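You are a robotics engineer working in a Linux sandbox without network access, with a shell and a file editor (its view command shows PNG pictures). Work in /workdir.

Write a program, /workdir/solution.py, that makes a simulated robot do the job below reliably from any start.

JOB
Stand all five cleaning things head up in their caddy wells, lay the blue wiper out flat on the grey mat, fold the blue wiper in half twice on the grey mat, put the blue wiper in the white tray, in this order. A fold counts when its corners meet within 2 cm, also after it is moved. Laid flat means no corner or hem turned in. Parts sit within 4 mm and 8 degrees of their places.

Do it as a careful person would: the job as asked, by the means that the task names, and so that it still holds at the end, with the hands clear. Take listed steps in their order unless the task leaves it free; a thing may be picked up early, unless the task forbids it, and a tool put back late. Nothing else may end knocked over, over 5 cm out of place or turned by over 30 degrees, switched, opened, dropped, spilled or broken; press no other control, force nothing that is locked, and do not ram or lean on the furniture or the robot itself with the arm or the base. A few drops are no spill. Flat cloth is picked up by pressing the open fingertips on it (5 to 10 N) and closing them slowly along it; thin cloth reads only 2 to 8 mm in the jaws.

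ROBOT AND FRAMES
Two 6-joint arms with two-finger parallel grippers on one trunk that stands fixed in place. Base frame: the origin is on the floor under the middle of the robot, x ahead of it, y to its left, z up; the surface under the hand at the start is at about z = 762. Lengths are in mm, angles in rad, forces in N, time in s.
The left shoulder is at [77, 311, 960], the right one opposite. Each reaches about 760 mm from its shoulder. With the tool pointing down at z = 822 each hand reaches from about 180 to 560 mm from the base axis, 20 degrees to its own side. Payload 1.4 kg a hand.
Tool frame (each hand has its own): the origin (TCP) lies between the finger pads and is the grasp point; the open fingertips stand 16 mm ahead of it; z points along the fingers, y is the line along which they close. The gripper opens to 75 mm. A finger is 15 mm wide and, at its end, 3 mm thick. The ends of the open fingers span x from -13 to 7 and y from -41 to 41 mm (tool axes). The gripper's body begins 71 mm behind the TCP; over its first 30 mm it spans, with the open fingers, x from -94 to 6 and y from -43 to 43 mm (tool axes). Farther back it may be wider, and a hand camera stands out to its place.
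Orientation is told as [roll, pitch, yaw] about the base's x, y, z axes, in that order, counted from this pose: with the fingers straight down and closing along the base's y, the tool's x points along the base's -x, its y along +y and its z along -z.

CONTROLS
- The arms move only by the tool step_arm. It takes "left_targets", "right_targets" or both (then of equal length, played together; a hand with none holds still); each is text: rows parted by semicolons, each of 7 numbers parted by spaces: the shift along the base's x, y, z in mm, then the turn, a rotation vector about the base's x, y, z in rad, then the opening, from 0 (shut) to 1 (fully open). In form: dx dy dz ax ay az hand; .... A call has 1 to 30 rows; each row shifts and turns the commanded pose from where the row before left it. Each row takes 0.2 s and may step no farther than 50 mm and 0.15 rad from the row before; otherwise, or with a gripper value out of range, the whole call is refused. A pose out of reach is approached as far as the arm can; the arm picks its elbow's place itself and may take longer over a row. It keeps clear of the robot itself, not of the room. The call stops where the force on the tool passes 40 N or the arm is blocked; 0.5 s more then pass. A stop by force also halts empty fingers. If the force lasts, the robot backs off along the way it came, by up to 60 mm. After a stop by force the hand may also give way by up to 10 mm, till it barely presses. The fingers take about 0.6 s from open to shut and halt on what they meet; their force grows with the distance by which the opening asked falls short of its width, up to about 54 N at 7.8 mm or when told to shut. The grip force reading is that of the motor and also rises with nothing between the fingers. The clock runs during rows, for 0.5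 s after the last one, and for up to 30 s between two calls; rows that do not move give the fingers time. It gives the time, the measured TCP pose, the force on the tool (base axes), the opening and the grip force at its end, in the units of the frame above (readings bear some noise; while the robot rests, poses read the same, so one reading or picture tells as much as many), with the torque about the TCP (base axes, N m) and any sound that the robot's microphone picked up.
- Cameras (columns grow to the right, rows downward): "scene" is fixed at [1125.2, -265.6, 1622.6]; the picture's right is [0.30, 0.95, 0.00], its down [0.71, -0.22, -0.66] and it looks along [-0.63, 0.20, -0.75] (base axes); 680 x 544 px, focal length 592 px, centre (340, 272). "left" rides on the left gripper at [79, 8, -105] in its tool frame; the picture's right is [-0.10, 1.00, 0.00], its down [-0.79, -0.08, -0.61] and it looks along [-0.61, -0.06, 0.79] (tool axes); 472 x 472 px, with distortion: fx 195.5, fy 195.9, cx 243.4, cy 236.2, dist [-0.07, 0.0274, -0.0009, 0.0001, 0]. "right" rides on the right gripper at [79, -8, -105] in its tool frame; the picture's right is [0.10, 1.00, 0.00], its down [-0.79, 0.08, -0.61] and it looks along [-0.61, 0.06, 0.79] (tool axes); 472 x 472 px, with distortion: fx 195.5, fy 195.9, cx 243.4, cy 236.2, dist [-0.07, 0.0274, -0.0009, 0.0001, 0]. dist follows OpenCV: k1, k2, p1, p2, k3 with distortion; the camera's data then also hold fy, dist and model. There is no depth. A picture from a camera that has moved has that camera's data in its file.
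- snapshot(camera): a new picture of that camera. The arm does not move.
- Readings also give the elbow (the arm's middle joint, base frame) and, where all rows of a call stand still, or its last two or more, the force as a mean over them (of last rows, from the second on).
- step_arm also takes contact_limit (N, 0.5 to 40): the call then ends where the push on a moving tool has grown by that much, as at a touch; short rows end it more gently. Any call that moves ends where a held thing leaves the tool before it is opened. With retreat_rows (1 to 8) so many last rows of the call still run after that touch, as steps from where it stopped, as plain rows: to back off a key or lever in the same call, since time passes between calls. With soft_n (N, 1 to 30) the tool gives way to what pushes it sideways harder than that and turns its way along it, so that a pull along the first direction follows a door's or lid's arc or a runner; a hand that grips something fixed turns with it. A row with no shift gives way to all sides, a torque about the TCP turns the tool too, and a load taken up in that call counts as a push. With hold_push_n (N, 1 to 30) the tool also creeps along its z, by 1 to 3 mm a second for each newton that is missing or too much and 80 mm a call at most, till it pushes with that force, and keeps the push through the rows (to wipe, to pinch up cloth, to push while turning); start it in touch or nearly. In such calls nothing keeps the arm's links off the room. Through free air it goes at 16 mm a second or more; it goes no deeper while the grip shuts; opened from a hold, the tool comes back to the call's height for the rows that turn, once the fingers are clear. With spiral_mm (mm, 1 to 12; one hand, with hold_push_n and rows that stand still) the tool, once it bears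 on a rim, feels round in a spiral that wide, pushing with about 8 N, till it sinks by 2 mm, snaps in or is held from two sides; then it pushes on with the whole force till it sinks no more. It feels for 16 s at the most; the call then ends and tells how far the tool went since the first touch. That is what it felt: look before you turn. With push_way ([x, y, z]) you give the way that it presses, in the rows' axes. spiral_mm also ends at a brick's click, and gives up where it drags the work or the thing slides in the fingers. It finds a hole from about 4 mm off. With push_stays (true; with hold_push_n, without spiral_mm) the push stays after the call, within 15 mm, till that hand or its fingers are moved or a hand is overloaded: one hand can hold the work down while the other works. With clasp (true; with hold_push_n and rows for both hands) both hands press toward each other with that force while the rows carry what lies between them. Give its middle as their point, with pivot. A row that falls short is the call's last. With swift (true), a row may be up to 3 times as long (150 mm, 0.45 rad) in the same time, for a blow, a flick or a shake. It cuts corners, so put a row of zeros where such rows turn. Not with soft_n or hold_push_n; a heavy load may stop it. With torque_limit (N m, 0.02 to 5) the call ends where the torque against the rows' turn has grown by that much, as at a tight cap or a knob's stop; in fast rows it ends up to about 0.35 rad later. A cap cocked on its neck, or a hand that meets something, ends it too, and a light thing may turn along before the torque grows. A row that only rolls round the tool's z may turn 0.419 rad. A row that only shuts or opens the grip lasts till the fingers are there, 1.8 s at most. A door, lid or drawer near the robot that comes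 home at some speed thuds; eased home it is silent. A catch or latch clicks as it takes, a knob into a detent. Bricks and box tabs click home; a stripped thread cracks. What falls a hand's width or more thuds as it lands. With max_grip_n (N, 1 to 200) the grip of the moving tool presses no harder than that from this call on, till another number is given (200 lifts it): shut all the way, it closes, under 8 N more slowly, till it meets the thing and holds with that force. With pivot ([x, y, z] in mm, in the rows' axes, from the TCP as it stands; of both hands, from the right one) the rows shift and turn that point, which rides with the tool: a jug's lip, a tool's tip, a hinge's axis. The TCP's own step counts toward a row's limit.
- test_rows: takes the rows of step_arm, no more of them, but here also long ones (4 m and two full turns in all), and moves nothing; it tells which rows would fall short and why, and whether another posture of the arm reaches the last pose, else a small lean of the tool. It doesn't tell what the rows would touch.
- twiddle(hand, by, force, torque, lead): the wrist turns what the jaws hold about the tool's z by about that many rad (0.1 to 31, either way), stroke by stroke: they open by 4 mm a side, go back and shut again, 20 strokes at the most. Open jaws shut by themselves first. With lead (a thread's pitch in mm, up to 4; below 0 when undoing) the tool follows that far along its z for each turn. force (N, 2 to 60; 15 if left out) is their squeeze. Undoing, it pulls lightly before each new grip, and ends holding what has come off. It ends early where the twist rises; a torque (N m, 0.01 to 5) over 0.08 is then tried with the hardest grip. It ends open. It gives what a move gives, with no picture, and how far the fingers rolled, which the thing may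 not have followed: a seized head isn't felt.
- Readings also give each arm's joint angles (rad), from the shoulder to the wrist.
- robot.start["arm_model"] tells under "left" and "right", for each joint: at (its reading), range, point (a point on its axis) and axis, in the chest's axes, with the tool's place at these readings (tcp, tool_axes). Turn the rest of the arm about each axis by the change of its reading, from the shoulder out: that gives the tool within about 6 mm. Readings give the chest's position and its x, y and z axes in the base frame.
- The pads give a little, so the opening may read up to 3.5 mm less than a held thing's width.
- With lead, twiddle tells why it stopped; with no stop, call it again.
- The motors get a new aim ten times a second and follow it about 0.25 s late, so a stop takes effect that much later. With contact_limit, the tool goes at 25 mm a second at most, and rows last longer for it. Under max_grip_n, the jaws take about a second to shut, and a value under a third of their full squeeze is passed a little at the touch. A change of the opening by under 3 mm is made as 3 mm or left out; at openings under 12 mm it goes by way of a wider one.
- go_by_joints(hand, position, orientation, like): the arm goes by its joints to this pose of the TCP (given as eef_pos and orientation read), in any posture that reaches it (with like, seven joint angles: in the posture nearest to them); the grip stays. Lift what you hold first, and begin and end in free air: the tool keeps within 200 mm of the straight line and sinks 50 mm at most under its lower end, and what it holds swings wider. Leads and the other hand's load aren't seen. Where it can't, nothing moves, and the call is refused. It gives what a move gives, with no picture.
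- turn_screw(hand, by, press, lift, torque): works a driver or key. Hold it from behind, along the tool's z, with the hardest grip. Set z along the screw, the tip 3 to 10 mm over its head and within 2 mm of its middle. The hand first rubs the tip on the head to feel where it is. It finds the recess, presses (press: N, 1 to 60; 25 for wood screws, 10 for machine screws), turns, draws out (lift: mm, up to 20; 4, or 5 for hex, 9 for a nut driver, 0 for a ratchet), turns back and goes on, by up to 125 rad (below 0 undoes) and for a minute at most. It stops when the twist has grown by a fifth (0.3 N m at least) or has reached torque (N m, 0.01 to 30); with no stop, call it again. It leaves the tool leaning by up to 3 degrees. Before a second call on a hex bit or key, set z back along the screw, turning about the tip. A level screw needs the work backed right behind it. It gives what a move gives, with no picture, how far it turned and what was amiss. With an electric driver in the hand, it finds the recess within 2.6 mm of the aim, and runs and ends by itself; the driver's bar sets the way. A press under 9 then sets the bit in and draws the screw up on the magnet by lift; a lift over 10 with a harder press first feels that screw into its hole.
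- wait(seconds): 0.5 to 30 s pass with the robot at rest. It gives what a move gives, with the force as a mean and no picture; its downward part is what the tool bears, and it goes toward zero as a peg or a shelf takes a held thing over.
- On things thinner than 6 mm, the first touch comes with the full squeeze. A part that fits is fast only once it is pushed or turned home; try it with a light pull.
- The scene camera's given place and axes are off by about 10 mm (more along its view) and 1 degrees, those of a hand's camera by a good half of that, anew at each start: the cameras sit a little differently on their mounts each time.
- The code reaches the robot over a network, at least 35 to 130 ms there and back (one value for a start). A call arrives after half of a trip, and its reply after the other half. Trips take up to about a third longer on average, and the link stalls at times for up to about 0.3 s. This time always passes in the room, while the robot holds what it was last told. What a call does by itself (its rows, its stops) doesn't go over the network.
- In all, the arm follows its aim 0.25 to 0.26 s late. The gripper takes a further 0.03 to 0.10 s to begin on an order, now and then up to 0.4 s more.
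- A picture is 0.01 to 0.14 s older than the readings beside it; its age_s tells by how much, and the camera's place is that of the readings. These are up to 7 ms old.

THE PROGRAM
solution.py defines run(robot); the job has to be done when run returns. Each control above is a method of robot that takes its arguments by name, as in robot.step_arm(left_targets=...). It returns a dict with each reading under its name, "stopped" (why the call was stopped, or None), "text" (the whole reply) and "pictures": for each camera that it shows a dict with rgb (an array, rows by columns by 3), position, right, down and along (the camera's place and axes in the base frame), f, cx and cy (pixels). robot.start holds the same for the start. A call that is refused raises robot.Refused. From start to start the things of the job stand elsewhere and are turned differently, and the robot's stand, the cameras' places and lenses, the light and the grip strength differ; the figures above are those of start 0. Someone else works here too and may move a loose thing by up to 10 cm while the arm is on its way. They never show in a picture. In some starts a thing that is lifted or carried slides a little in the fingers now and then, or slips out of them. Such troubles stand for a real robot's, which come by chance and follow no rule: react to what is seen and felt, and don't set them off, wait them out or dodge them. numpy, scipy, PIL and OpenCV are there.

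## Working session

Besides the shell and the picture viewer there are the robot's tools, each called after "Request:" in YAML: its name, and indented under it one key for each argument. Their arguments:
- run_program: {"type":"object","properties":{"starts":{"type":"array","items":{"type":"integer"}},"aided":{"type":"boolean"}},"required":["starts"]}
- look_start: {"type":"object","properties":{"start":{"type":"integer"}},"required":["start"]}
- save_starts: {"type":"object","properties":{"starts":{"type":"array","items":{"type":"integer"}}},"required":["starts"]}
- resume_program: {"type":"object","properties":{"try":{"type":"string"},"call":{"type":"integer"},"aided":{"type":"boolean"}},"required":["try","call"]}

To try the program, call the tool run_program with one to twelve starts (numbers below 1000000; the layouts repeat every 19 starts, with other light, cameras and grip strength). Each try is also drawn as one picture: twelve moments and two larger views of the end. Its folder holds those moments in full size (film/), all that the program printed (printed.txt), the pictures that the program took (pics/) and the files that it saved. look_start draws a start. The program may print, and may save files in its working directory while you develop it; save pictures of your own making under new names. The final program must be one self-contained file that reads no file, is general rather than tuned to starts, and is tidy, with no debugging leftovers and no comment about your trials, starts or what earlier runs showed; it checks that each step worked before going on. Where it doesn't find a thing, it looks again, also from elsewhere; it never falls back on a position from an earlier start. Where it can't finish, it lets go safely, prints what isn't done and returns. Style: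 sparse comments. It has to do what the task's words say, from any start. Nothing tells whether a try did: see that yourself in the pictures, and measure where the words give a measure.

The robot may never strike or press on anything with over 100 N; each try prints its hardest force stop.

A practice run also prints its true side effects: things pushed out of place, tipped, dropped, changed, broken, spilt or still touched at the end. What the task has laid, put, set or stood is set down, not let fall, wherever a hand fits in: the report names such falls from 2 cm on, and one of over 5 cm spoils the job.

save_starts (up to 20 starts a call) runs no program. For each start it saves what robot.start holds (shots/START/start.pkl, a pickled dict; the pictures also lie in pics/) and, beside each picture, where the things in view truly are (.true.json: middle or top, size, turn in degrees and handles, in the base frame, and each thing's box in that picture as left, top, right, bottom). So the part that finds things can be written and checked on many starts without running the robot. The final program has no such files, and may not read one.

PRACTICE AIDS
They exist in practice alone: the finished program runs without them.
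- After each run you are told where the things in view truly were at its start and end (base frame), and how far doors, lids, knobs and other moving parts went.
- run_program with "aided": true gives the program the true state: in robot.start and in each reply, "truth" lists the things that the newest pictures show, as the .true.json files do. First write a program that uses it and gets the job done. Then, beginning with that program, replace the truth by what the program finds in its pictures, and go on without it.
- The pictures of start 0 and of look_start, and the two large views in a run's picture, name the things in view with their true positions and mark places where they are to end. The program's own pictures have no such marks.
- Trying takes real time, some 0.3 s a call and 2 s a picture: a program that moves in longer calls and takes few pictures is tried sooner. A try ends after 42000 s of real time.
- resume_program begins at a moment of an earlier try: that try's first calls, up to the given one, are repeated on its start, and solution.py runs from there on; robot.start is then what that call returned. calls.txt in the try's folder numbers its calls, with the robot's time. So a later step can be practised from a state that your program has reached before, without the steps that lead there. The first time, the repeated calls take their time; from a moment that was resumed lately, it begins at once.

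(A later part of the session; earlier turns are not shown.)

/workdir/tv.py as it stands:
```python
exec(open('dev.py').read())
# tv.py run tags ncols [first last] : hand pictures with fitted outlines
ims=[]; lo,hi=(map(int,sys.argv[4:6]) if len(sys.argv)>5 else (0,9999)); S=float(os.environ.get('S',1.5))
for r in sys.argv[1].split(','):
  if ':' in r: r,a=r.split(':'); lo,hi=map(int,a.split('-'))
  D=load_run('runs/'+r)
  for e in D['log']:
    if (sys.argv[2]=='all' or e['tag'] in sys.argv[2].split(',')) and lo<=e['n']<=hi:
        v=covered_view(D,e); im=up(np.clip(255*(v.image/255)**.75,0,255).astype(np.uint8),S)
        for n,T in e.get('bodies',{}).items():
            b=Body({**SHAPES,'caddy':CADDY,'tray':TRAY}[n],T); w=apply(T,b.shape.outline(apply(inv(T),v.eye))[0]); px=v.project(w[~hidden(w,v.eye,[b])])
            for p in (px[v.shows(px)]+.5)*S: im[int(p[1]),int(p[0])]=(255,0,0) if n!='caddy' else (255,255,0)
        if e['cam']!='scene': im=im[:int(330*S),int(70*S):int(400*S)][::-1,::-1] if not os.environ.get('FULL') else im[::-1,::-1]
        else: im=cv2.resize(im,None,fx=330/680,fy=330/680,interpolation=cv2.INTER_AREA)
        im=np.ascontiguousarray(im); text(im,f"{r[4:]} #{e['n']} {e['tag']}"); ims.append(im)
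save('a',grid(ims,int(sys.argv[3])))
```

View /workdir/v/a.png

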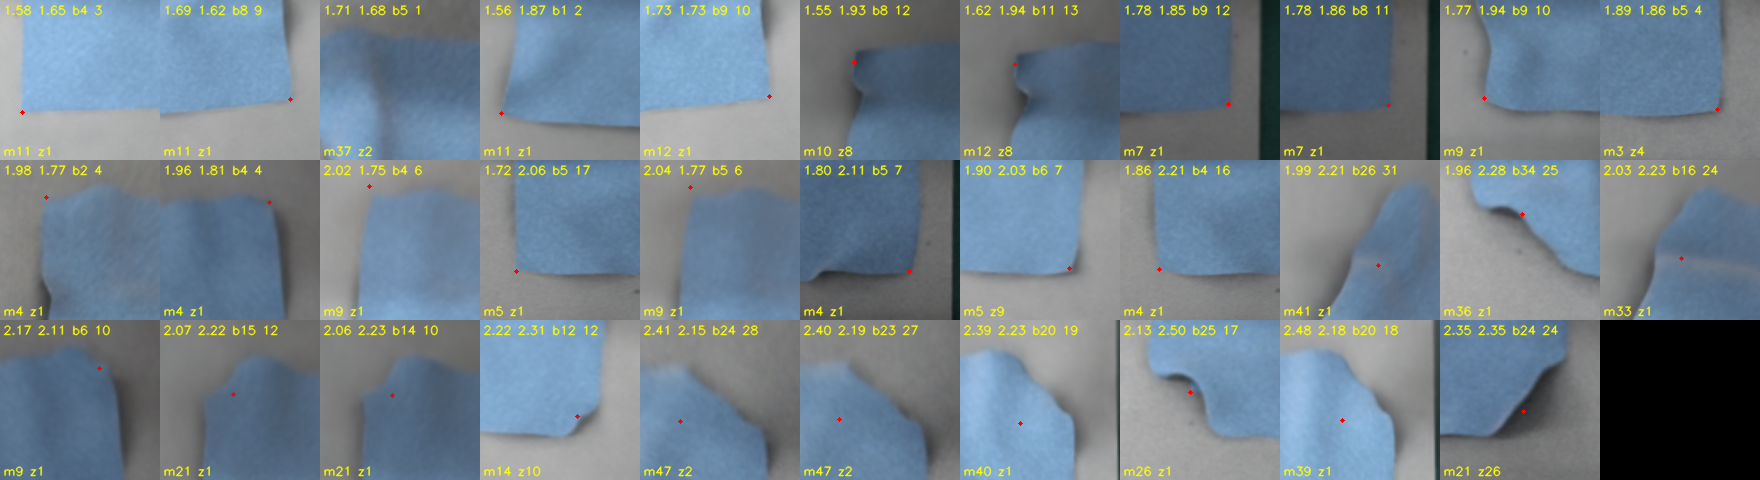

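```bash
cd /workdir; cat src/stow.py; python3 lt.py 107 | grep -A0 -E '^(75|63|58|73)' | cut -c1-2600
```

```text
def upright_of(T):
    """The pose of a round thing with its spin taken out."""
    axis = T[:3, 2]
    across = unit(np.cross(Y, axis) if axis[2] > 0.7 else np.cross(Z, axis))
    return pose(T[:3, 3], np.c_[across, np.cross(axis, across), axis])


class Stower:
    """Finds the cleaning things and stands them in their wells with the left hand."""

    LOOKS = ((330, 480, 990, -0.9, 0.1), (300, 300, 1000, 0, 0), (330, 150, 990, 0.9, 0.1), (490, 360, 970, 0.2, 0.4))
    MORE_LOOKS = ((420, 560, 960, 0.3, 0.3), (590, 300, 950, 0, 0.7), (480, 80, 960, 0.3, 0.4), (300, 60, 980, -0.6, 0.1))

    def __init__(self, rig):
        self.rig, self.arm, self.solids = rig, rig.left, rig.solids
        self.held = None

    def others(self, name):
        return [body for other, body in self.solids.items() if other not in (name, "rest", "tray")]

    def locate_caddy(self, views, *more):
        """Finds the caddy, or corrects its pose and that of the things in it."""
        old, others = self.solids.get("caddy"), self.others("caddy") + list(more)
        body = old and refitted(views, old, others, 0.6)
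        if not old or body.share < 0.6:
            left = FIELD[..., 1] > self.rig.mat.pose[1, 3] - 100
            boxes = likely_boxes(views, "slate", CADDY_HALF, TABLE + CADDY_TOP, np.arange(36) * np.pi / 36, left)
            boxes = [T for box in boxes for T in spun(box, FLIPS) if not old or T[:3, 0] @ old.pose[:3, 0] > 0]
            body = fitted(views, CADDY, boxes + [body.pose] if old else boxes, others, (10, 7, 4, 2, 2))
        compare(self.rig, "caddy", "caddy", body, body and old and (body.pose - old.pose)[:3, 3])  #DBG
        if not body or body.share < 0.4 or body.found < 30:
            return False
        for name in filter(self.seated, SHAPES):
            self.solids[name].pose = body.pose @ inv(old.pose) @ self.solids[name].pose
        self.solids["caddy"] = body
        return True

    def locate(self, views, name):
        """Looks for a thing where it was last seen, and else all over these pictures."""
        shape, others, old = SHAPES[name], self.others(name), self.solids.pop(name, None)
        known = refitted(views, old or Body(shape, seat(self.solids["caddy"], name)), others, 0.4)
        bodies = [known] * int(known.share > 0.22 and known.support > 0.22)
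        stowed = bodies and norm(known.pose[:3, 3] - seat(self.solids["caddy"], name)[:3, 3]) < 6
        if min(known.share, known.support) < (0.3 if stowed else 0.5):
            body = fitted(views, shape, likely_poses(views, name), others)
            bodies += [body] * bool(body and body.share > 0.38 and body.support > 0.35 and body.found > 35)
        compare(self.rig, "locate", name, max(bodies, key=merit) if bodies else known, "" if bodies else "LOST")  #DBG
        if bodies:
            self.note(name, max(bodies, key=merit))
        return bool(bodies)

    def note(self, name, body):
        if body.shape.round:
            body.pose = upright_of(body.pose)
        self.solids[name] = body
        if name == "board brush" and abs(body.pose[2, 2]) < 0.1 and abs(body.pose[2, 3] - TABLE - RAIL - 5) < 4:
            rest = pose(level(apply(body.pose, 56 * Z)) + TABLE * Z, rot(bearing(np.cross(Z, body.pose[:3, 2])) * Z))
            self.solids.setdefault("rest", Body(REST, rest @ pose(-19 * X)))

    def survey(self):
        rig, arm, views = self.rig, self.arm, []
        STATE["tag"] = "find"  #DBG
        for looks in (self.LOOKS, self.MORE_LOOKS):
            for x, y, z, yaw, lean in looks:
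                rig.travel(arm, leaned(arm, tool_pose((x, y, z), yaw, lean, yaw))[0], 1.0)
                views.append(rig.learn(arm) if len(arm.sightings) < 12 else rig.look(arm.side))
            views.append(rig.look("scene"))
            if self.locate_caddy(views) and all([self.locate(views, name) for name in SHAPES]):
                return
        if "caddy" not in self.solids:
            raise Trouble("the caddy isn't in sight")

    def seated(self, name):
        if name not in self.solids:
            return False
        off = inv(seat(self.solids["caddy"], name)) @ self.solids[name].pose
        return norm(off[:2, 3] + 45 * off[:2, 2]) < 5 and abs(off[2, 3]) < 5 and off[2, 2] > 0.98

    def confirm(self, views, name):
        """Corrects a thing's pose by these pictures."""
        body = refitted(views, self.solids[name], self.others(name), 0.5)
        compare(self.rig, "confirm", name, body, "%.2f" % support(views[-1:], body.shape, body.pose, self.others(name)))  #DBG
        if body.share < 0.3 or min(body.support, support(views[-1:], body.shape, body.pose, self.others(name))) < 0.2:
            raise Trouble(f"the {name} isn't where it was seen")
        self.note(name, body)

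    def descend(self, goal, heights, point=TIP):
        """Comes down in steps, each aimed beyond its goal by what the arm trailed in the one before; gives the last lag."""
        arm = self.arm
        lag = lambda: np.clip(apply(arm.aim, point) - apply(arm.pose, point), -12, 12)
        for height in heights:
            if not self.rig.move({arm: shifted(goal, height * Z + lag())}, 5):
                raise Trouble("the left hand was stopped")
        return lag()

    def take(self, move):
        rig, arm, name, shape = self.rig, self.arm, move.name, SHAPES[move.name]
        goal = lambda: self.solids[name].pose @ move.spin @ move.grasp
        width, top = width_in(shape, move.grasp), apply(self.solids[name].pose, shape.length * Z)[2]
        centres, radii = arm.balls(goal())
        near = max(top + 18 - tip_of(goal())[2], 40)
        STATE["tag"] = "hover"  #DBG
        high = TABLE + 140 - (centres[:-12, 2] - radii[:-12]).min()
        rig.travel(arm, leaned(arm, shifted(goal(), max(high, near + 20) * Z))[0], min(1.0, (width + WIDER) / 75))
        views = [rig.look(arm.side)]
        self.confirm(views, name)
        rig.move({arm: leaned(arm, shifted(goal(), near * Z), margin=0.03)}, 20)
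        views.append(rig.look(arm.side))
        self.confirm(views, name)
        if not rig.allows({arm: [goal(), shifted(goal(), 20 * Z)]}, -3, skip=[name, "rest"]):
            raise Trouble(f"there is no room to take the {name}")
        self.descend(goal(), (near - 12, 14, 5, 0))
        log("at", arm.tip - tip_of(goal()), arm.force)  #DBG
        rig.grip({arm: 0.0}, 3, max_grip_n=SQUEEZE[name])
        log("gap", arm.gap - width, arm.squeeze)  #DBG
        if abs(arm.gap - width + 1.5) > 4.5:
            raise Trouble(f"the fingers missed the {name}")
        # The jaws centre the thing and set it square to them.
        off = twist_between(np.eye(4), inv(arm.pose) @ goal()) * vec(1, 0, 1, 0, 1, 0)
        self.hold(self.solids.pop(name).shape, nudged(np.eye(4), off) @ inv(move.grasp))
        self.rise(70)

    def hold(self, shape, held):
        balls = filling(shape)
        self.held, self.arm.load = held, np.c_[apply(held, balls[:, :3]), balls[:, 3]]

    def check_hold(self, move):
        if self.arm.gap < 3:
            raise Trouble(f"the {move.name} has slipped out of the fingers")

    def in_hand(self, view, name):
        """The held thing as this picture shows it: where it was, unless it fits much better slid down or swung round."""
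        arm = self.arm

        def fit(slide, shift, turn, reaches):
            T, lever = arm.pose @ self.held @ pose(-slide * Z), np.kron(np.eye(2), arm.pose[:3, :3])
            lever[:3, 3:] = np.cross(arm.pose[:3, :3].T, T[:3, 3] - arm.tip).T
            body = Body(SHAPES[name], T, lever @ spread_of((shift, 0.7, shift), (0.7, turn, 0.7)) @ lever.T)
            align([view], [body], reaches, self.others(name))
            return body

        near = fit(0, 1.2, 1.5, (5, 3, 2, 2))
        if near.share > 0.72:
            return near
        far = max((fit(slide, 5, 12, (24, 16, 10, 6, 3, 2)[first:]) for slide in range(0, 50, 9) for first in (0, 3)), key=lambda body: body.found)
        return far if far.found > 1.25 * near.found + 3 else near

    def sight(self, move):
        """Measures in one picture how the thing sits in the hand and where its well is."""
        view = self.rig.look(self.arm.side)
        thing = self.in_hand(view, move.name)
        compare(self.rig, "sight0", move.name, thing, apply(inv(self.arm.pose), thing.pose[:3, 3]) - self.held[:3, 3])  #DBG
        self.hold(thing.shape, inv(self.arm.pose) @ thing.pose)
        if move.home and not self.locate_caddy([view], thing):
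            raise Trouble("the caddy isn't where it was seen")

    def goal(self, move):
        return self.solids["caddy"].pose @ move.place @ inv(self.held)

    def bring(self, move):
        """Brings the thing over its place; gives the move, planned anew if the thing or the caddy has shifted too far."""
        rig, arm = self.rig, self.arm
        # At first there is room for a thing that has slid down on the way.
        for height in (48, 25, 25, 25, 25)[int(norm(level(self.goal(move)[:3, 3] - arm.pose[:3, 3])) < 20):]:
            before = self.goal(move)
            STATE["tag"] = "sight"  #DBG
            rig.travel(arm, leaned(arm, shifted(before, (DEPTH + height) * Z), margin=0.04)[0])
            self.check_hold(move)
            self.sight(move)
            if not rig.allows({arm: [self.goal(move), shifted(self.goal(move), (DEPTH + 15) * Z)]}, -2, skip=["caddy"]):
                move = self.replan(move.name, move.home)
            elif height == 25 and norm(twist_between(before, self.goal(move)) * vec(1, 1, 1, 100, 100, 100)) < 5:
                return move
        raise Trouble(f"the hand can't bring the {move.name} to its place")

    def replan(self, name, home):
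        stands = SHAPES[name].length < 100
        for targets in [None] if home else [free_places(self.rig, name, standing) for standing in (stands, not stands)]:
            move = Ways(self.rig, name, np.eye(4)[None], targets, grasp=inv(self.held)).best()
            if np.isfinite(move.cost):
                return move
        raise Trouble(f"the hand can't bring the {name} to its place")

    def enter(self, move, attempt):
        """Dips one edge of the foot into the well, draws it against the wall and rights the thing, pressing lightly."""
        rig, arm, shape, foot = self.rig, self.arm, SHAPES[move.name], self.held[:3, 3]
        mouth = shifted(self.goal(move) @ self.held, DEPTH * Z + 1.3 * np.sqrt(attempt) * heading(2.4 * attempt))
        radius = norm(shape.sections[0][2])
        angle = 0.8 / np.sqrt(radius)

        def tilted(way, part, ahead, up, force=np.zeros(3)):
            return arm.pushing(nudged(mouth, np.r_[ahead * way + up * Z, part * angle * np.cross(Z, way)]) @ inv(self.held), force, foot)

        def ease(way):
            path = np.array([tilted(way, 1, -3, 15), tilted(way, 1, 0, -1, 1.5 * way - 2 * Z)])
            space = min(arm.chain.margin(arm.joints_for(path)).min() * 80, rig.clearance({arm: path}, skip=["caddy"]).min(), 6)
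            return space - abs(abs(way @ path[0, :3, 1]) - attempt % 3 / 2) + 2 * min(arm.joints_for(path[0])[2], 1)

        way = max((heading(bearing(mouth[:3, 0]) + k * np.pi / 4) for k in range(1, 9, 1 if shape.round else 2)), key=ease)
        while angle > 0.1 and ease(way) < 2:
            angle *= 0.8
        lag = self.descend(tilted(way, 1, -3, radius * angle), (14, 8, 5, 3), foot)
        log("rim", apply(arm.pose, foot) - apply(tilted(way, 1, -3, radius * angle + 3), foot), "way", way, "%.1f ease %.1f angle %.2f" % (way @ arm.pose[:3, 1], ease(way), angle))  #DBG
        stops = [tilted(way, 1, -3, 0, -Z), tilted(way, 1, 0, -1, 1.5 * way - 2 * Z), tilted(way, 0.3, 0, -2, way - 3 * Z), tilted(way, 0, 0, -3, -2.5 * Z)]
        rig.move({arm: [shifted(T, lag) for T in stops]}, 6)
        log("in", apply(arm.pose, foot) - mouth[:3, 3], arm.force)  #DBG
        return apply(arm.pose, foot)[2] < mouth[2, 3] - 6

    def set_down(self, move):
        rig, arm = self.rig, self.arm
        for attempt in range(9):
            move = self.bring(move)
            goal, foot = self.goal(move), self.held[:3, 3]
            short = lambda: apply(arm.pose, foot)[2] - apply(goal, foot)[2]
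            if not move.home:
                self.descend(goal, (DEPTH, 16), foot)
                place = nudged(goal @ self.held, twist_between(arm.pose, arm.aim) * vec(0, 0, 0, 1, 1, 0))
                self.descend(place @ inv(self.held), (8, 3, -1, -3), foot)
                log("stood", np.degrees(twist_between(arm.pose, goal)[3:]))  #DBG
            elif self.enter(move, attempt):
                goal = shifted(goal, level(apply(arm.pose, foot) - apply(goal, foot)) / 2)
                rig.move({arm: [goal, arm.pushing(shifted(goal, -3 * Z), -2 * Z, foot)]}, 6)
                if short() > 3:
                    log("WIGGLE", short())  #DBG
                    rocked = [nudged(goal, np.r_[-3 * Z + 4 * heading(k * np.pi / 2) * (k < 6), 0, 0, 0]) for k in range(7)]
                    rig.move({arm: [arm.pushing(T, -4 * Z, foot) for T in rocked]}, 6)
            log("home", apply(arm.pose, foot) - apply(self.goal(move), foot), arm.force)  #DBG
            self.check_hold(move)
            if short() < min(12 + 6 * attempt, 23) or not move.home:
                return self.release(move, self.goal(move) @ self.held)
            slide = short() - DEPTH
            self.rise(max(25 - slide, 25))
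            if slide > 7:
                self.hold(SHAPES[move.name], self.held @ pose(-slide * Z))
        raise Trouble(f"the {move.name} doesn't go into its well")

    def release(self, move, place):
        rig, arm, shape = self.rig, self.arm, SHAPES[move.name]
        rig.move({arm: arm.pose}, 6)
        rig.grip({arm: min(1.0, (max(arm.gap, width_in(shape, move.grasp)) + 8) / 75)}, max_grip_n=200)
        self.note(move.name, Body(shape, place))
        self.held, arm.load = None, np.zeros((0, 4))
        self.rise(max(apply(place, shape.length * Z)[2] + 20 - arm.tip[2], 40))

    def rise(self, height):
        start = self.arm.pose
        self.rig.play({self.arm: leaned(self.arm, between(start, shifted(start, height * Z), 6), margin=0.03)})

    def let_go(self, move):
        """Sets the thing down on the mat, if the hand still has it, and draws the hand clear."""
        rig, arm = self.rig, self.arm
        if self.held is not None and arm.gap > 3:
            self.rise(35)
            with suppress(Trouble):
                return self.set_down(self.replan(move.name, False))
        if self.held is not None and arm.gap > 3:
            log("LAST RESORT", why())  #DBG
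            low = np.min(apply(arm.pose, arm.load[:, :3])[:, 2] - arm.load[:, 3]) - MAT_TOP
            goals = [shifted(arm.pose, level(T[:3, 3] - arm.tip) - low * Z) for T in free_places(rig, move.name, True)[::24]]
            for goal in [goal for goal in goals if rig.allows({arm: [goal, shifted(goal, 40 * Z)]})][:1]:
                with suppress(Trouble):
                    rig.travel(arm, shifted(goal, 40 * Z))
                    rig.move({arm: goal}, 5, contact_limit=12)
        if self.held is not None:
            self.release(move, arm.pose @ self.held)
        elif arm.opening < 0.1:
            self.release(move, self.solids[move.name].pose)

    def stow_all(self):
        """Gives the names of the things that aren't in their wells at the end."""
        failed, idle, unseated = [], 0, lambda: [name for name in SHAPES if not self.seated(name)]
        for left in range(12, -1, -1):
            self.survey()
            checkpoint(self.rig, "found")  #DBG
            if not unseated() or not left or idle == 2:
                break
            idle += 1
            while names := [name for name in unseated() if name in self.solids]:
                move = plan_moves(self.rig, names, failed)[0]
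                log("MOVE", move.name, move.home, "cost %.1f lean %.1f h%.0f" % (move.cost, np.arctan2(-move.grasp[2, 0], -move.grasp[2, 2]), tip_of(move.grasp)[2]), 'up %.0f' % move.place[2, 2])  #DBG
                if np.isinf(move.cost):
                    break
                idle = 0
                try:
                    self.take(move)
                    self.set_down(move)
                except Trouble as trouble:
                    log("TROUBLE", trouble, why()); STATE["tag"] = "trouble"; self.rig.look("left"); self.rig.look("scene")  #DBG
                    failed.append(move)
                    self.let_go(move)
                    break
                checkpoint(self.rig, "stowed")  #DBG
                if not move.home:
                    break
        return unseated()
58(L1): |60 dis |83 tub |106 bot #116 stop: the held thing left the tool; the commanded pose is now the #117 !the gel bottle has slipped out of the fingers |131 pen>0 b1.5 c4.7 stood[0,0,0] |163 pen at[0,0,3] |186 bot |209 bru t440 LEFT [] seats ok
--
63(L6): |63 bot rim[4,0,5] |86 bru |109 pen b1.3 c5.4 #114 stop: the arm would meet the robot's body; short by 4.0 mm and 0. #114 !the left hand was stopped cad[-8,4,1] |125 tub |148 dis |171 pen b1.2 c8.5 #174 stop: the arm would meet the robot's body; short by 17.0 mm and 0 #176 stop: the arm would meet the robot's body; short by 4.0 mm and 0. #176 !the left hand was stopped |187 pen>-0 b1.5 c8.1 #192 stop: the arm would meet the robot's body; short by 4.0 mm and 0. #192 !the left hand was stopped |203 pen>-0 b1.5 c7.8 #208 stop: the arm would meet the robot's body; short by 4.0 mm and 0. #208 !the left hand was stopped |219 pen>-0 b1.5 c7.8 #222 stop: the arm would meet the robot's body; short by 3.0 mm and 0. #224 stop: the arm would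 meet the robot's body; short by 5.0 mm and 0. #224 !the left hand was stopped |235 pen b1.2 c8.6 #238 stop: the arm would meet the robot's body; short by 18.0 mm and 0 #240 stop: the arm would meet the robot's body; short by 4.0 mm and 0. #240 !the left hand was stopped |251 pen>0 b1.5 c8.7 #258 stop: the arm would meet the robot's body; short by 3.0 mm and 0. #258 !the left hand was stopped #261 stop: the arm would meet the robot's body; short by 20.0 mm and 0 |270 pen b1.3 c9.1 #273 stop: the arm would meet the robot's body; short by 15.0 mm and 0 #275 stop: the arm would meet the robot's body; short by 5.0 mm and 0. #275 !the left hand was stopped |286 pen b1.2 c9.7 #289 stop: the arm would meet the robot's body; short by 17.0 mm and 0 #291 stop: the arm would meet the robot's body; short by 4.0 mm and 0. #291 !the left hand was stopped |302 pen>0 b1.5 c10.9 stood[0,0,0] |334 pen at[0,-1,4] t662 LEFT [] seats ok
--
73(L16): |63 bot |86 bru cad[108,428,1] #98 !the caddy isn't where it was seen stood[0,0,0] |123 pen |146 tub rim[2,1,5] |169 dis |192 bru t407 LEFT [] seats ok
--
75(L18): |60 bot |83 bru>1 b1.1 c5.6 stood[1,1,0] |115 bru (#119 confirm bru s0.55 f139 u0.75[-8,2,3]) rim[6,-1,4] x rim[5,-1,4] x W14 home14 |157 pen>-0 b1.5 c4.9 stood[0,0,0] home4 (#189 locate bru s0.30 f37 u0.24[0,2,-30]) |189 bru (#191 confirm bru s0.18 f17 u0.31[0,3,-30]) #191 !the board brush isn't where it was seen (#202 locate bru s0.52 f49 u0.74[15,2,-16]) |202 pen at[-1,0,4] #212 stop: the held thing left the tool; the commanded pose is now the #213 !the flux pen has slipped out of the fingers (#227 locate bru s0.50 f47 u0.74[14,3,-15]) |227 dis |250 pen |273 tub |296 bru b0.7 cinf (#305 locate bru s0.51 f49 u0.74[14,5,-16]) |305 bru b0.7 cinf (#314 locate bru s0.50 f48 u0.75[14,3,-17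]) |314 bru b0.7 cinf (#323 locate bru s0.51 f48 u0.76[15,3,-16]) t593 LEFT ['board brush'] [('bru', '17', '56', '-34', '114')]
```

```bash
cd /workdir && cat src/plan.py src/models.py; sed -n '/#83\] MOVE/,/#157\] MOVE/p' runs/107_start75/dbg.txt | grep -v -E 'register|locate (dis|tub|pen|bot)' | sed -E 's/\. +/ /g; s/ +/ /g' | cut -c1-140; sed -n '/#86\] MOVE/,/TROUBLE/p' runs/107_start73/dbg.txt | tail -4 | cut -c1-150; python3 tv.py 107_start75:83-157 hover,sight 6
```

```text
GRIP_HEIGHTS = {"alcohol dispenser": (37, 44, 52), "swab tube": (44, 58), "flux pen": (42, 49, 56, 66, 76),
                "board brush": (48, 56, 66, 76, 86), "gel bottle": (37, 46)}
SQUEEZE = {"alcohol dispenser": 30, "swab tube": 20, "flux pen": 35, "board brush": 40, "gel bottle": 20}
DEPTH, WIDER = 30.0, 13.0
ANY_SPIN, FLIPS = np.arange(24) * np.pi / 12, np.array([0, np.pi])
# The place is given in the caddy's frame; a move that doesn't go home ends on the mat.
Move = namedtuple("Move", "cost name grasp spin home place")


def spun(T, spins):
    return T @ np.array([pose(R=R) for R in turns(Z, np.atleast_1d(spins))]).reshape(np.shape(spins) + (4, 4))


def seat(caddy, well):
    return caddy.pose @ pose((WELLS[well][0], 0, CADDY_TOP - DEPTH))


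def width_in(shape, grasp):
    half = shape.sections[0][2]
    return 2 * (half if shape.round else np.abs(grasp[:2, 1]) @ half)


def filling(shape):
    """Balls that fill a thing, in its own frame."""
    heights = np.linspace(shape.radius * 0.7, shape.length - shape.radius * 0.7, 7)
    return np.c_[np.outer(heights, Z), np.full(7, shape.radius)]


def homes(rig, name):
    return spun(seat(rig.solids["caddy"], name), ANY_SPIN if SHAPES[name].round else FLIPS)


def free_places(rig, name, standing):
    """Poses for a thing on a free part of the mat, each with its half turn next."""
    shape = SHAPES[name]
    spots = [rig.mat.pose[:3, 3] + (x, y, 0) for x in (-60, 0, 70) for y in (60, 130)]
    poses = [pose(spot, rot(yaw / 2 * Z)) if standing else
             pose(spot + np.min(shape.sections[0][2]) * Z, lying(yaw)) @ pose(-shape.length / 2 * Z)
             for spot in spots for yaw in ANY_SPIN[::2]]
    gaps = [min(body.gap(apply(T, filling(shape)[:, :3])).min() for other, body in rig.solids.items() if other != name) for T in poses]
    return np.concatenate([spun(T, FLIPS) for T, gap in zip(poses, gaps) if gap >= min(60, max(gaps) - 20)])


def grasps(name, standing):
    """Tool poses in a thing's frame, each with a cost. With a lean above zero the camera sees the thing's foot."""
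    shape, found = SHAPES[name], []
    if standing:
        ways = [(lean, 7 * np.sin(lean) - 3 * np.cos(lean), 0.8 * abs(lean - 0.15) + 2 * max(-lean, 0)) for lean in np.arange(-0.75, 1.21, 0.15)]
    else:
        ways = [(sign * lean, sign * (under - corner * np.cos(lean) - np.sin(lean)), abs(lean - 1.1) + cost + 0.04 * (10 - under) ** 2)
                for sign, corner, cost in ((1, 8, 0), (-1, 5, 3.5)) for lean in np.arange(0.7, 1.51, 0.1) for under in (3.5, 6.5, 10)]
    for side, height, (lean, deeper, cost) in itertools.product((np.pi / 2, 0)[:1 + (standing and not shape.round)], GRIP_HEIGHTS[name], ways):
        grasp = at_tip(height * Z + deeper * heading(side), tool_pose((0, 0, 0), side, lean, side))
        hand = hand_balls(width_in(shape, grasp) + WIDER)
        if (shape.gap(apply(grasp, hand[:, :3])) - hand[:, 3]).min() > 4:
            found.append((grasp, cost + 0.005 * abs(height - 0.45 * shape.length)))
    return (np.array(column) for column in zip(*found))


def crowding(gap, least=2.0, ample=14.0):
    return np.where(gap < least, np.inf, (1.5 * np.maximum(ample - gap, 0) / (ample - least)) ** 2)


class Ways:
    """The costs of moving a thing: by grasp, by the pose in which it is taken and by the pose in which it is set down."""

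    def __init__(self, rig, name, sources, targets=None, failed=(), grasp=None):
        self.rig, self.name, self.sources, self.home = rig, name, sources, targets is None
        self.targets = homes(rig, name) if self.home else targets
        self.grasps, self.cost = grasps(name, sources[0, 2, 2] > 0.7) if grasp is None else (grasp[None], np.zeros(1))
        for move in failed:
            self.cost += (move.name == name) * 2 * (np.linalg.norm(self.grasps - move.grasp, axis=(1, 2)) < 5)
        self.ends = [self.rate(sources, WIDER) if grasp is None else (np.zeros((1, 1)), {}), self.rate(self.targets, 8)]

    def rate(self, poses, wider):
        """What each grasp at each pose costs by itself, and what each other thing adds when loose and when stowed."""
        count = 1200 // len(poses)
        owns, extras = zip(*(self.rate_some(self.grasps[k:k + count], poses, wider) for k in range(0, len(self.grasps), count)))
        return np.concatenate(owns), {name: np.concatenate([extra[name] for extra in extras], 1) for name in extras[0]}

    def rate_some(self, grasps, poses, wider):
        arm, solids, shape = self.rig.left, self.rig.solids, SHAPES[self.name]
        tools = poses @ grasps[:, None]
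        joints = np.array([arm.joints_for(pose(rise * Z) @ tools) for rise in (0, 60)])
        own = crowding(arm.chain.margin(joints).min(0), 0.06, 0.25) / 2 + 6 * np.abs(tools[..., 2, 1])
        own += crowding(joints[..., 2].min(0), 0.4, 1.0)
        able = np.isfinite(own)
        extras = {name: np.zeros((2,) + own.shape) for name in SHAPES if name in solids and name != self.name}
        if not able.any():
            return own, extras
        widths = np.array([round(width_in(shape, grasp)) for grasp in grasps])[able.nonzero()[0]]
        centres, radii = arm.balls(tools[able], 0)
        for width in set(widths):
            centres[widths == width] = arm.balls(tools[able][widths == width], width + wider)[0]
        centres, radii = centres[:, len(arm.load):], radii[len(arm.load):]
        heights = centres[..., 2] - radii - TABLE
        own[able] += crowding(heights[:, radii < 15].min(1), -2.5, 0) + crowding(heights[:, radii > 15].min(1), 8, 60) / 2
        own[able] += crowding(np.min([room((centres + rise * Z, radii), []) for rise in (0, 35, 70)], 0), 2, 24)
        gap = lambda body: nearness((centres, radii), body)
        own[able] += sum(crowding(gap(solids[name]), 0.5, 5) / 2 for name in ("caddy", "rest") if name in solids)
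        sight = np.linspace(poses[able.nonzero()[1], :3, 3], centres[:, -13], 12, axis=1) + 35 * Z, np.full(12, 5.0)
        for name in extras:
            for extra, body in zip(extras[name], (solids[name], Body(SHAPES[name], seat(solids["caddy"], name)))):
                extra[able] = crowding(gap(body)) + (nearness(sight, body) < 0)
                extra[:, body.gap(poses[:, :3, 3] + 12 * poses[:, :3, 2]) < np.min(shape.sections[0][2]) - 4] = np.inf
        return own, extras

    def costs(self, done):
        taking, setting = (own + sum(extra[int(name in done)] for name, extra in extras.items()) for own, extras in self.ends)
        return self.cost[:, None], taking, setting

    def onward(self, done):
        """The least cost from each source pose or its half turn."""
        grasping, taking, setting = self.costs(done)
        return (grasping + taking + setting.min(1, keepdims=True)).min(0).reshape(-1, 2).min(1).repeat(2)

    def best(self, done=(), more=0):
        grasping, taking, setting = self.costs(done)
        costs = grasping + taking.min(1, keepdims=True) + setting + more
        grasp, target = np.unravel_index(costs.argmin(), costs.shape)
        spin = inv(self.sources[0]) @ self.sources[taking[grasp].argmin()]
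        return Move(costs.min(), self.name, self.grasps[grasp], spin, self.home, inv(self.rig.solids["caddy"].pose) @ self.targets[target])


def plan_moves(rig, names, failed=()):
    """The moves that stow these things, in the order that leaves the hand the most room."""
    rolls = np.add.outer(FLIPS, (0, -0.13, 0.13, -0.26, 0.26, -0.39, 0.39)).ravel()
    direct, detours = {}, {name: [] for name in names}
    for name in names:
        body = rig.solids[name]
        lies = body.pose[2, 2] < 0.7
        sources = spun(body.pose, FLIPS if not body.shape.round else rolls if lies else ANY_SPIN)
        direct[name] = Ways(rig, name, sources, failed=failed)
        if max(direct[name].best(done).cost for done in ((), names)) > 4:
            # On the mat the hand can take a thing anew from a better side.
            for standing in (True, False)[:1 + lies]:
                stops = free_places(rig, name, standing)
                detours[name].append((Ways(rig, name, sources, stops, failed), Ways(rig, name, stops), 3 if standing else 1))

    @functools.cache
    def best(name, done):
        moves = [there.best(done, onward.onward(done) + more) for there, onward, more in detours[name]]
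        return min([direct[name].best(done), *moves], key=lambda move: move.cost)

    def total(moves):
        return sum(min(move.cost, 100 - k) - k * sum(other.name == move.name for other in failed) for k, move in enumerate(moves))

    return min(([best(name, frozenset(order[:k])) for k, name in enumerate(order)] for order in itertools.permutations(names)), key=total)
TABLE, MAT_TOP, RAIL = 760.0, 761.2, 10.0
MAT_HALF = vec(195.3, 200.3)
CADDY_HALF, CADDY_TOP = (106.0, 29.0), 35.7
# Each well's place along the caddy and its half size.
WELLS = {"alcohol dispenser": (-76.0, 22.5), "swab tube": (-24.0, 15.5), "flux pen": (14.0, 7.9),
         "board brush": (48.0, (10.7, 6.7)), "gel bottle": (86.0, 11.7)}
SHAPES = {
    "alcohol dispenser": Shape([(0, 34.7, 22.2, 22.2, "white"), (34.7, 60.3, 22, 22, "green"),
                                (60.3, 64, 22.2, 22.2, "white"), (64, 72, 22.2, 15, "white"),
                                (72, 86, 14, 14, None), (86, 92, 15, 18, None)]),
    "swab tube": Shape([(0, 35, 15, 15, "frosted"), (35, 67.8, 15.2, 15.2, "orange"), (67.8, 71, 15, 15, None),
                        (71, 85, 15.5, 15.5, "orange")]),
    "flux pen": Shape([(0.5, 88.3, 7.5, 7.5, "yellow"), (88.3, 119, 7.5, 6.7, "black")]),
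    "board brush": Shape([(0, 98, (10, 5), (10, 5), "black"), (98, 109.5, (10, 5), (10, 5), None),
                          (109.5, 128, (9.3, 5), (9.3, 5), "bristle")]),
    "gel bottle": Shape([(0, 32.7, 11, 11, "blue"), (32.7, 54.9, 11.3, 11.3, "white"), (54.9, 62.7, 11, 8.3, "blue"),
                         (62.7, 73.2, 6.7, 6.7, "white"), (73.2, 88, 3, 2, None)]),
}


def mat_shape():
    shape = Shape([(-2, 0, MAT_HALF, MAT_HALF, None)], step=9, beside="table")
    shape.add_rim(shape.ring(MAT_HALF, 0), "mat")
    return shape


def caddy_shape():
    shape = Shape([(0, CADDY_TOP, CADDY_HALF, CADDY_HALF, None)], step=4)
    shape.add_rim(shape.ring(CADDY_HALF, CADDY_TOP), "slate")
    for place, half in WELLS.values():
        shape.add_rim(Shape([(0, 1, half, half, None)]).ring(half, CADDY_TOP) + place * X, "slate", hole=True)
    return shape


MAT, CADDY = mat_shape(), caddy_shape()
TRAY = Shape([(0, 25, (109, 109), (110, 110), "tray")], step=8, hollow=Shape([(-50, 80, (102, 102), (102, 102), None)]))
REST = Shape([(0, RAIL + 3, (41, 31), (41, 31), None)], hollow=Shape([(-50, 80, (90, 20), (90, 20), None)]))
BEAM = Body(Shape([(0, 62, (160, 434), (160, 434), None)]), pose((0, 0, 794)))
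[149 #83] MOVE board brush False cost 5.6 lean 1.1 h56 up 1
[170 #85] confirm bru s0.72 f50 u0.82 [-0.4 2.1 0.7] tilt 89/90 0.82
[172 #87] confirm bru s0.70 f119 u0.88 [-1.7 1.9 -1.5] tilt 89/90 0.86
[176 #91] at [-0.8 -0.4 -0.1] [ 1.7 -0.6 0 ]
[178 #92] gap -0.6000000000000014 36.0
[184 #95] sight0 bru s0.86 f55 u0.00 [-3.5 0.8 0 ] tilt 0/1 [-1 0.1 0.1]
[185 #97] sight0 bru s0.93 f56 u0.00 [-2.3 0.6 1.2] tilt 0/1 [-0.1 0 0.3]
[192 #103] stood [0.9 0.6 0.2]
[192 #103] home [ 1.4 -1.7 2 ] [0.1 0.9 3.6]
[207 #115] caddy cad s0.92 f488 u1.00 [ 2.1 1.1 -1.7] tilt 0/0 [ 3.4 0.2 -2.8]
[207 #115] locate bru s0.86 f148 u0.94 [-1.1 0.8 -0.4] tilt 0/0 
[207 #115] MOVE board brush True cost 0.6 lean 0.9 h56 up 1
[220 #117] confirm bru s0.75 f94 u0.82 [-5.3 1.5 1.4] tilt 0/0 0.82
[221 #119] confirm bru s0.55 f139 u0.75 [-7.9 1.9 2.6] tilt 0/0 0.69
[228 #123] at [0.2 0 0.9] [ 0.6 1.1 -0.5]
[229 #124] gap 1.1999999999999993 34.1
[234 #127] sight0 bru s0.33 f18 u0.00 [-9 1.3 4 ] tilt 1/1 [ 0.6 0.6 -0 ]
[234 #127] caddy cad s0.92 f131 u1.00 [ 0.7 2.3 -1.1] tilt 0/0 [-1.4 1.2 0.6]
[235 #129] sight0 bru s0.50 f27 u0.00 [-7.5 0.5 3.9] tilt 0/0 [ 0.2 0.1 -0.1]
[235 #129] caddy cad s0.92 f143 u1.00 [ 0.9 1.9 -1.3] tilt 0/0 [ 0.1 -0.3 -0.2]
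[242 #133] rim [ 5.7 -1.2 3.9] way [0.6 0.8 0 ] 0.7 ease 7.0 angle 0.24
[246 #134] in [ 9.2 -4.9 4.1] [ 3.6 -2.5 2.6]
[246 #134] home [ 9.2 -4.9 34.1] [ 3.6 -2.5 2.6]
[249 #137] sight0 bru s0.40 f22 u0.00 [-8.2 0.4 3.9] tilt 0/0 [-0.1 0.1 -0.1]
[249 #137] caddy cad s0.90 f146 u1.00 [ 0.6 1.7 -1.1] tilt 0/0 [-0.2 -0.2 0.2]
[257 #141] rim [ 5.4 -0.9 3.7] way [0.6 0.8 0 ] 0.7 ease 7.6 angle 0.24
[261 #142] in [ 8.3 -1 3.7] [2.2 0.1 2.8]
[261 #142] home [ 7.4 -0.1 33.7] [2.2 0.1 2.8]
[264 #145] sight0 bru s0.33 f24 u0.00 [-10.3 -1.2 -14.4] tilt 3/0 [17.3 0.2 7.1]
[264 #145] caddy cad s0.90 f133 u1.00 [-0.6 0.3 -2.1] tilt 0/0 [-1.3 -1.4 -1 ]
[265 #147] sight0 bru s0.26 f19 u0.00 [ -8.3 -0.1 -15.1] tilt 1/1 [0.3 0 0.4]
[265 #147] caddy cad s0.93 f136 u1.00 [ 1.5 0.6 -1.4] tilt 0/0 [2.2 0.3 0.7]
[273 #151] rim [-0.9 0.1 -1.3] way [-0.6 -0.8 0 ] -0.7 ease 7.7 angle 0.24
[278 #152] in [ -8.7 1 -14.7] [-4.5 1.2 1 ]
[280 #153] WIGGLE 14.47527568233761
[282 #154] home [ 6 -4.6 14.3] [-2.1 1.1 8.4]
[287 #157] MOVE flux pen False cost 4.9 lean 1.5 h49 up -0
[179 #95] gap -0.3999999999999986 35.7
[187 #98] sight0 bru s0.53 f54 u0.00 [-2.3  0.2  0.6] tilt 1/4 [0.  0.3 0.6]
[187 #98] caddy cad s0.32 f28 u1.00 [109. 423.  -2.] tilt 0/0 [108.4 427.7   1.4]
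[187 #98] TROUBLE the caddy isn't where it was seen l reach 0.22 1/26 j3 beam 193 room 23 gel bottle apart 429
```

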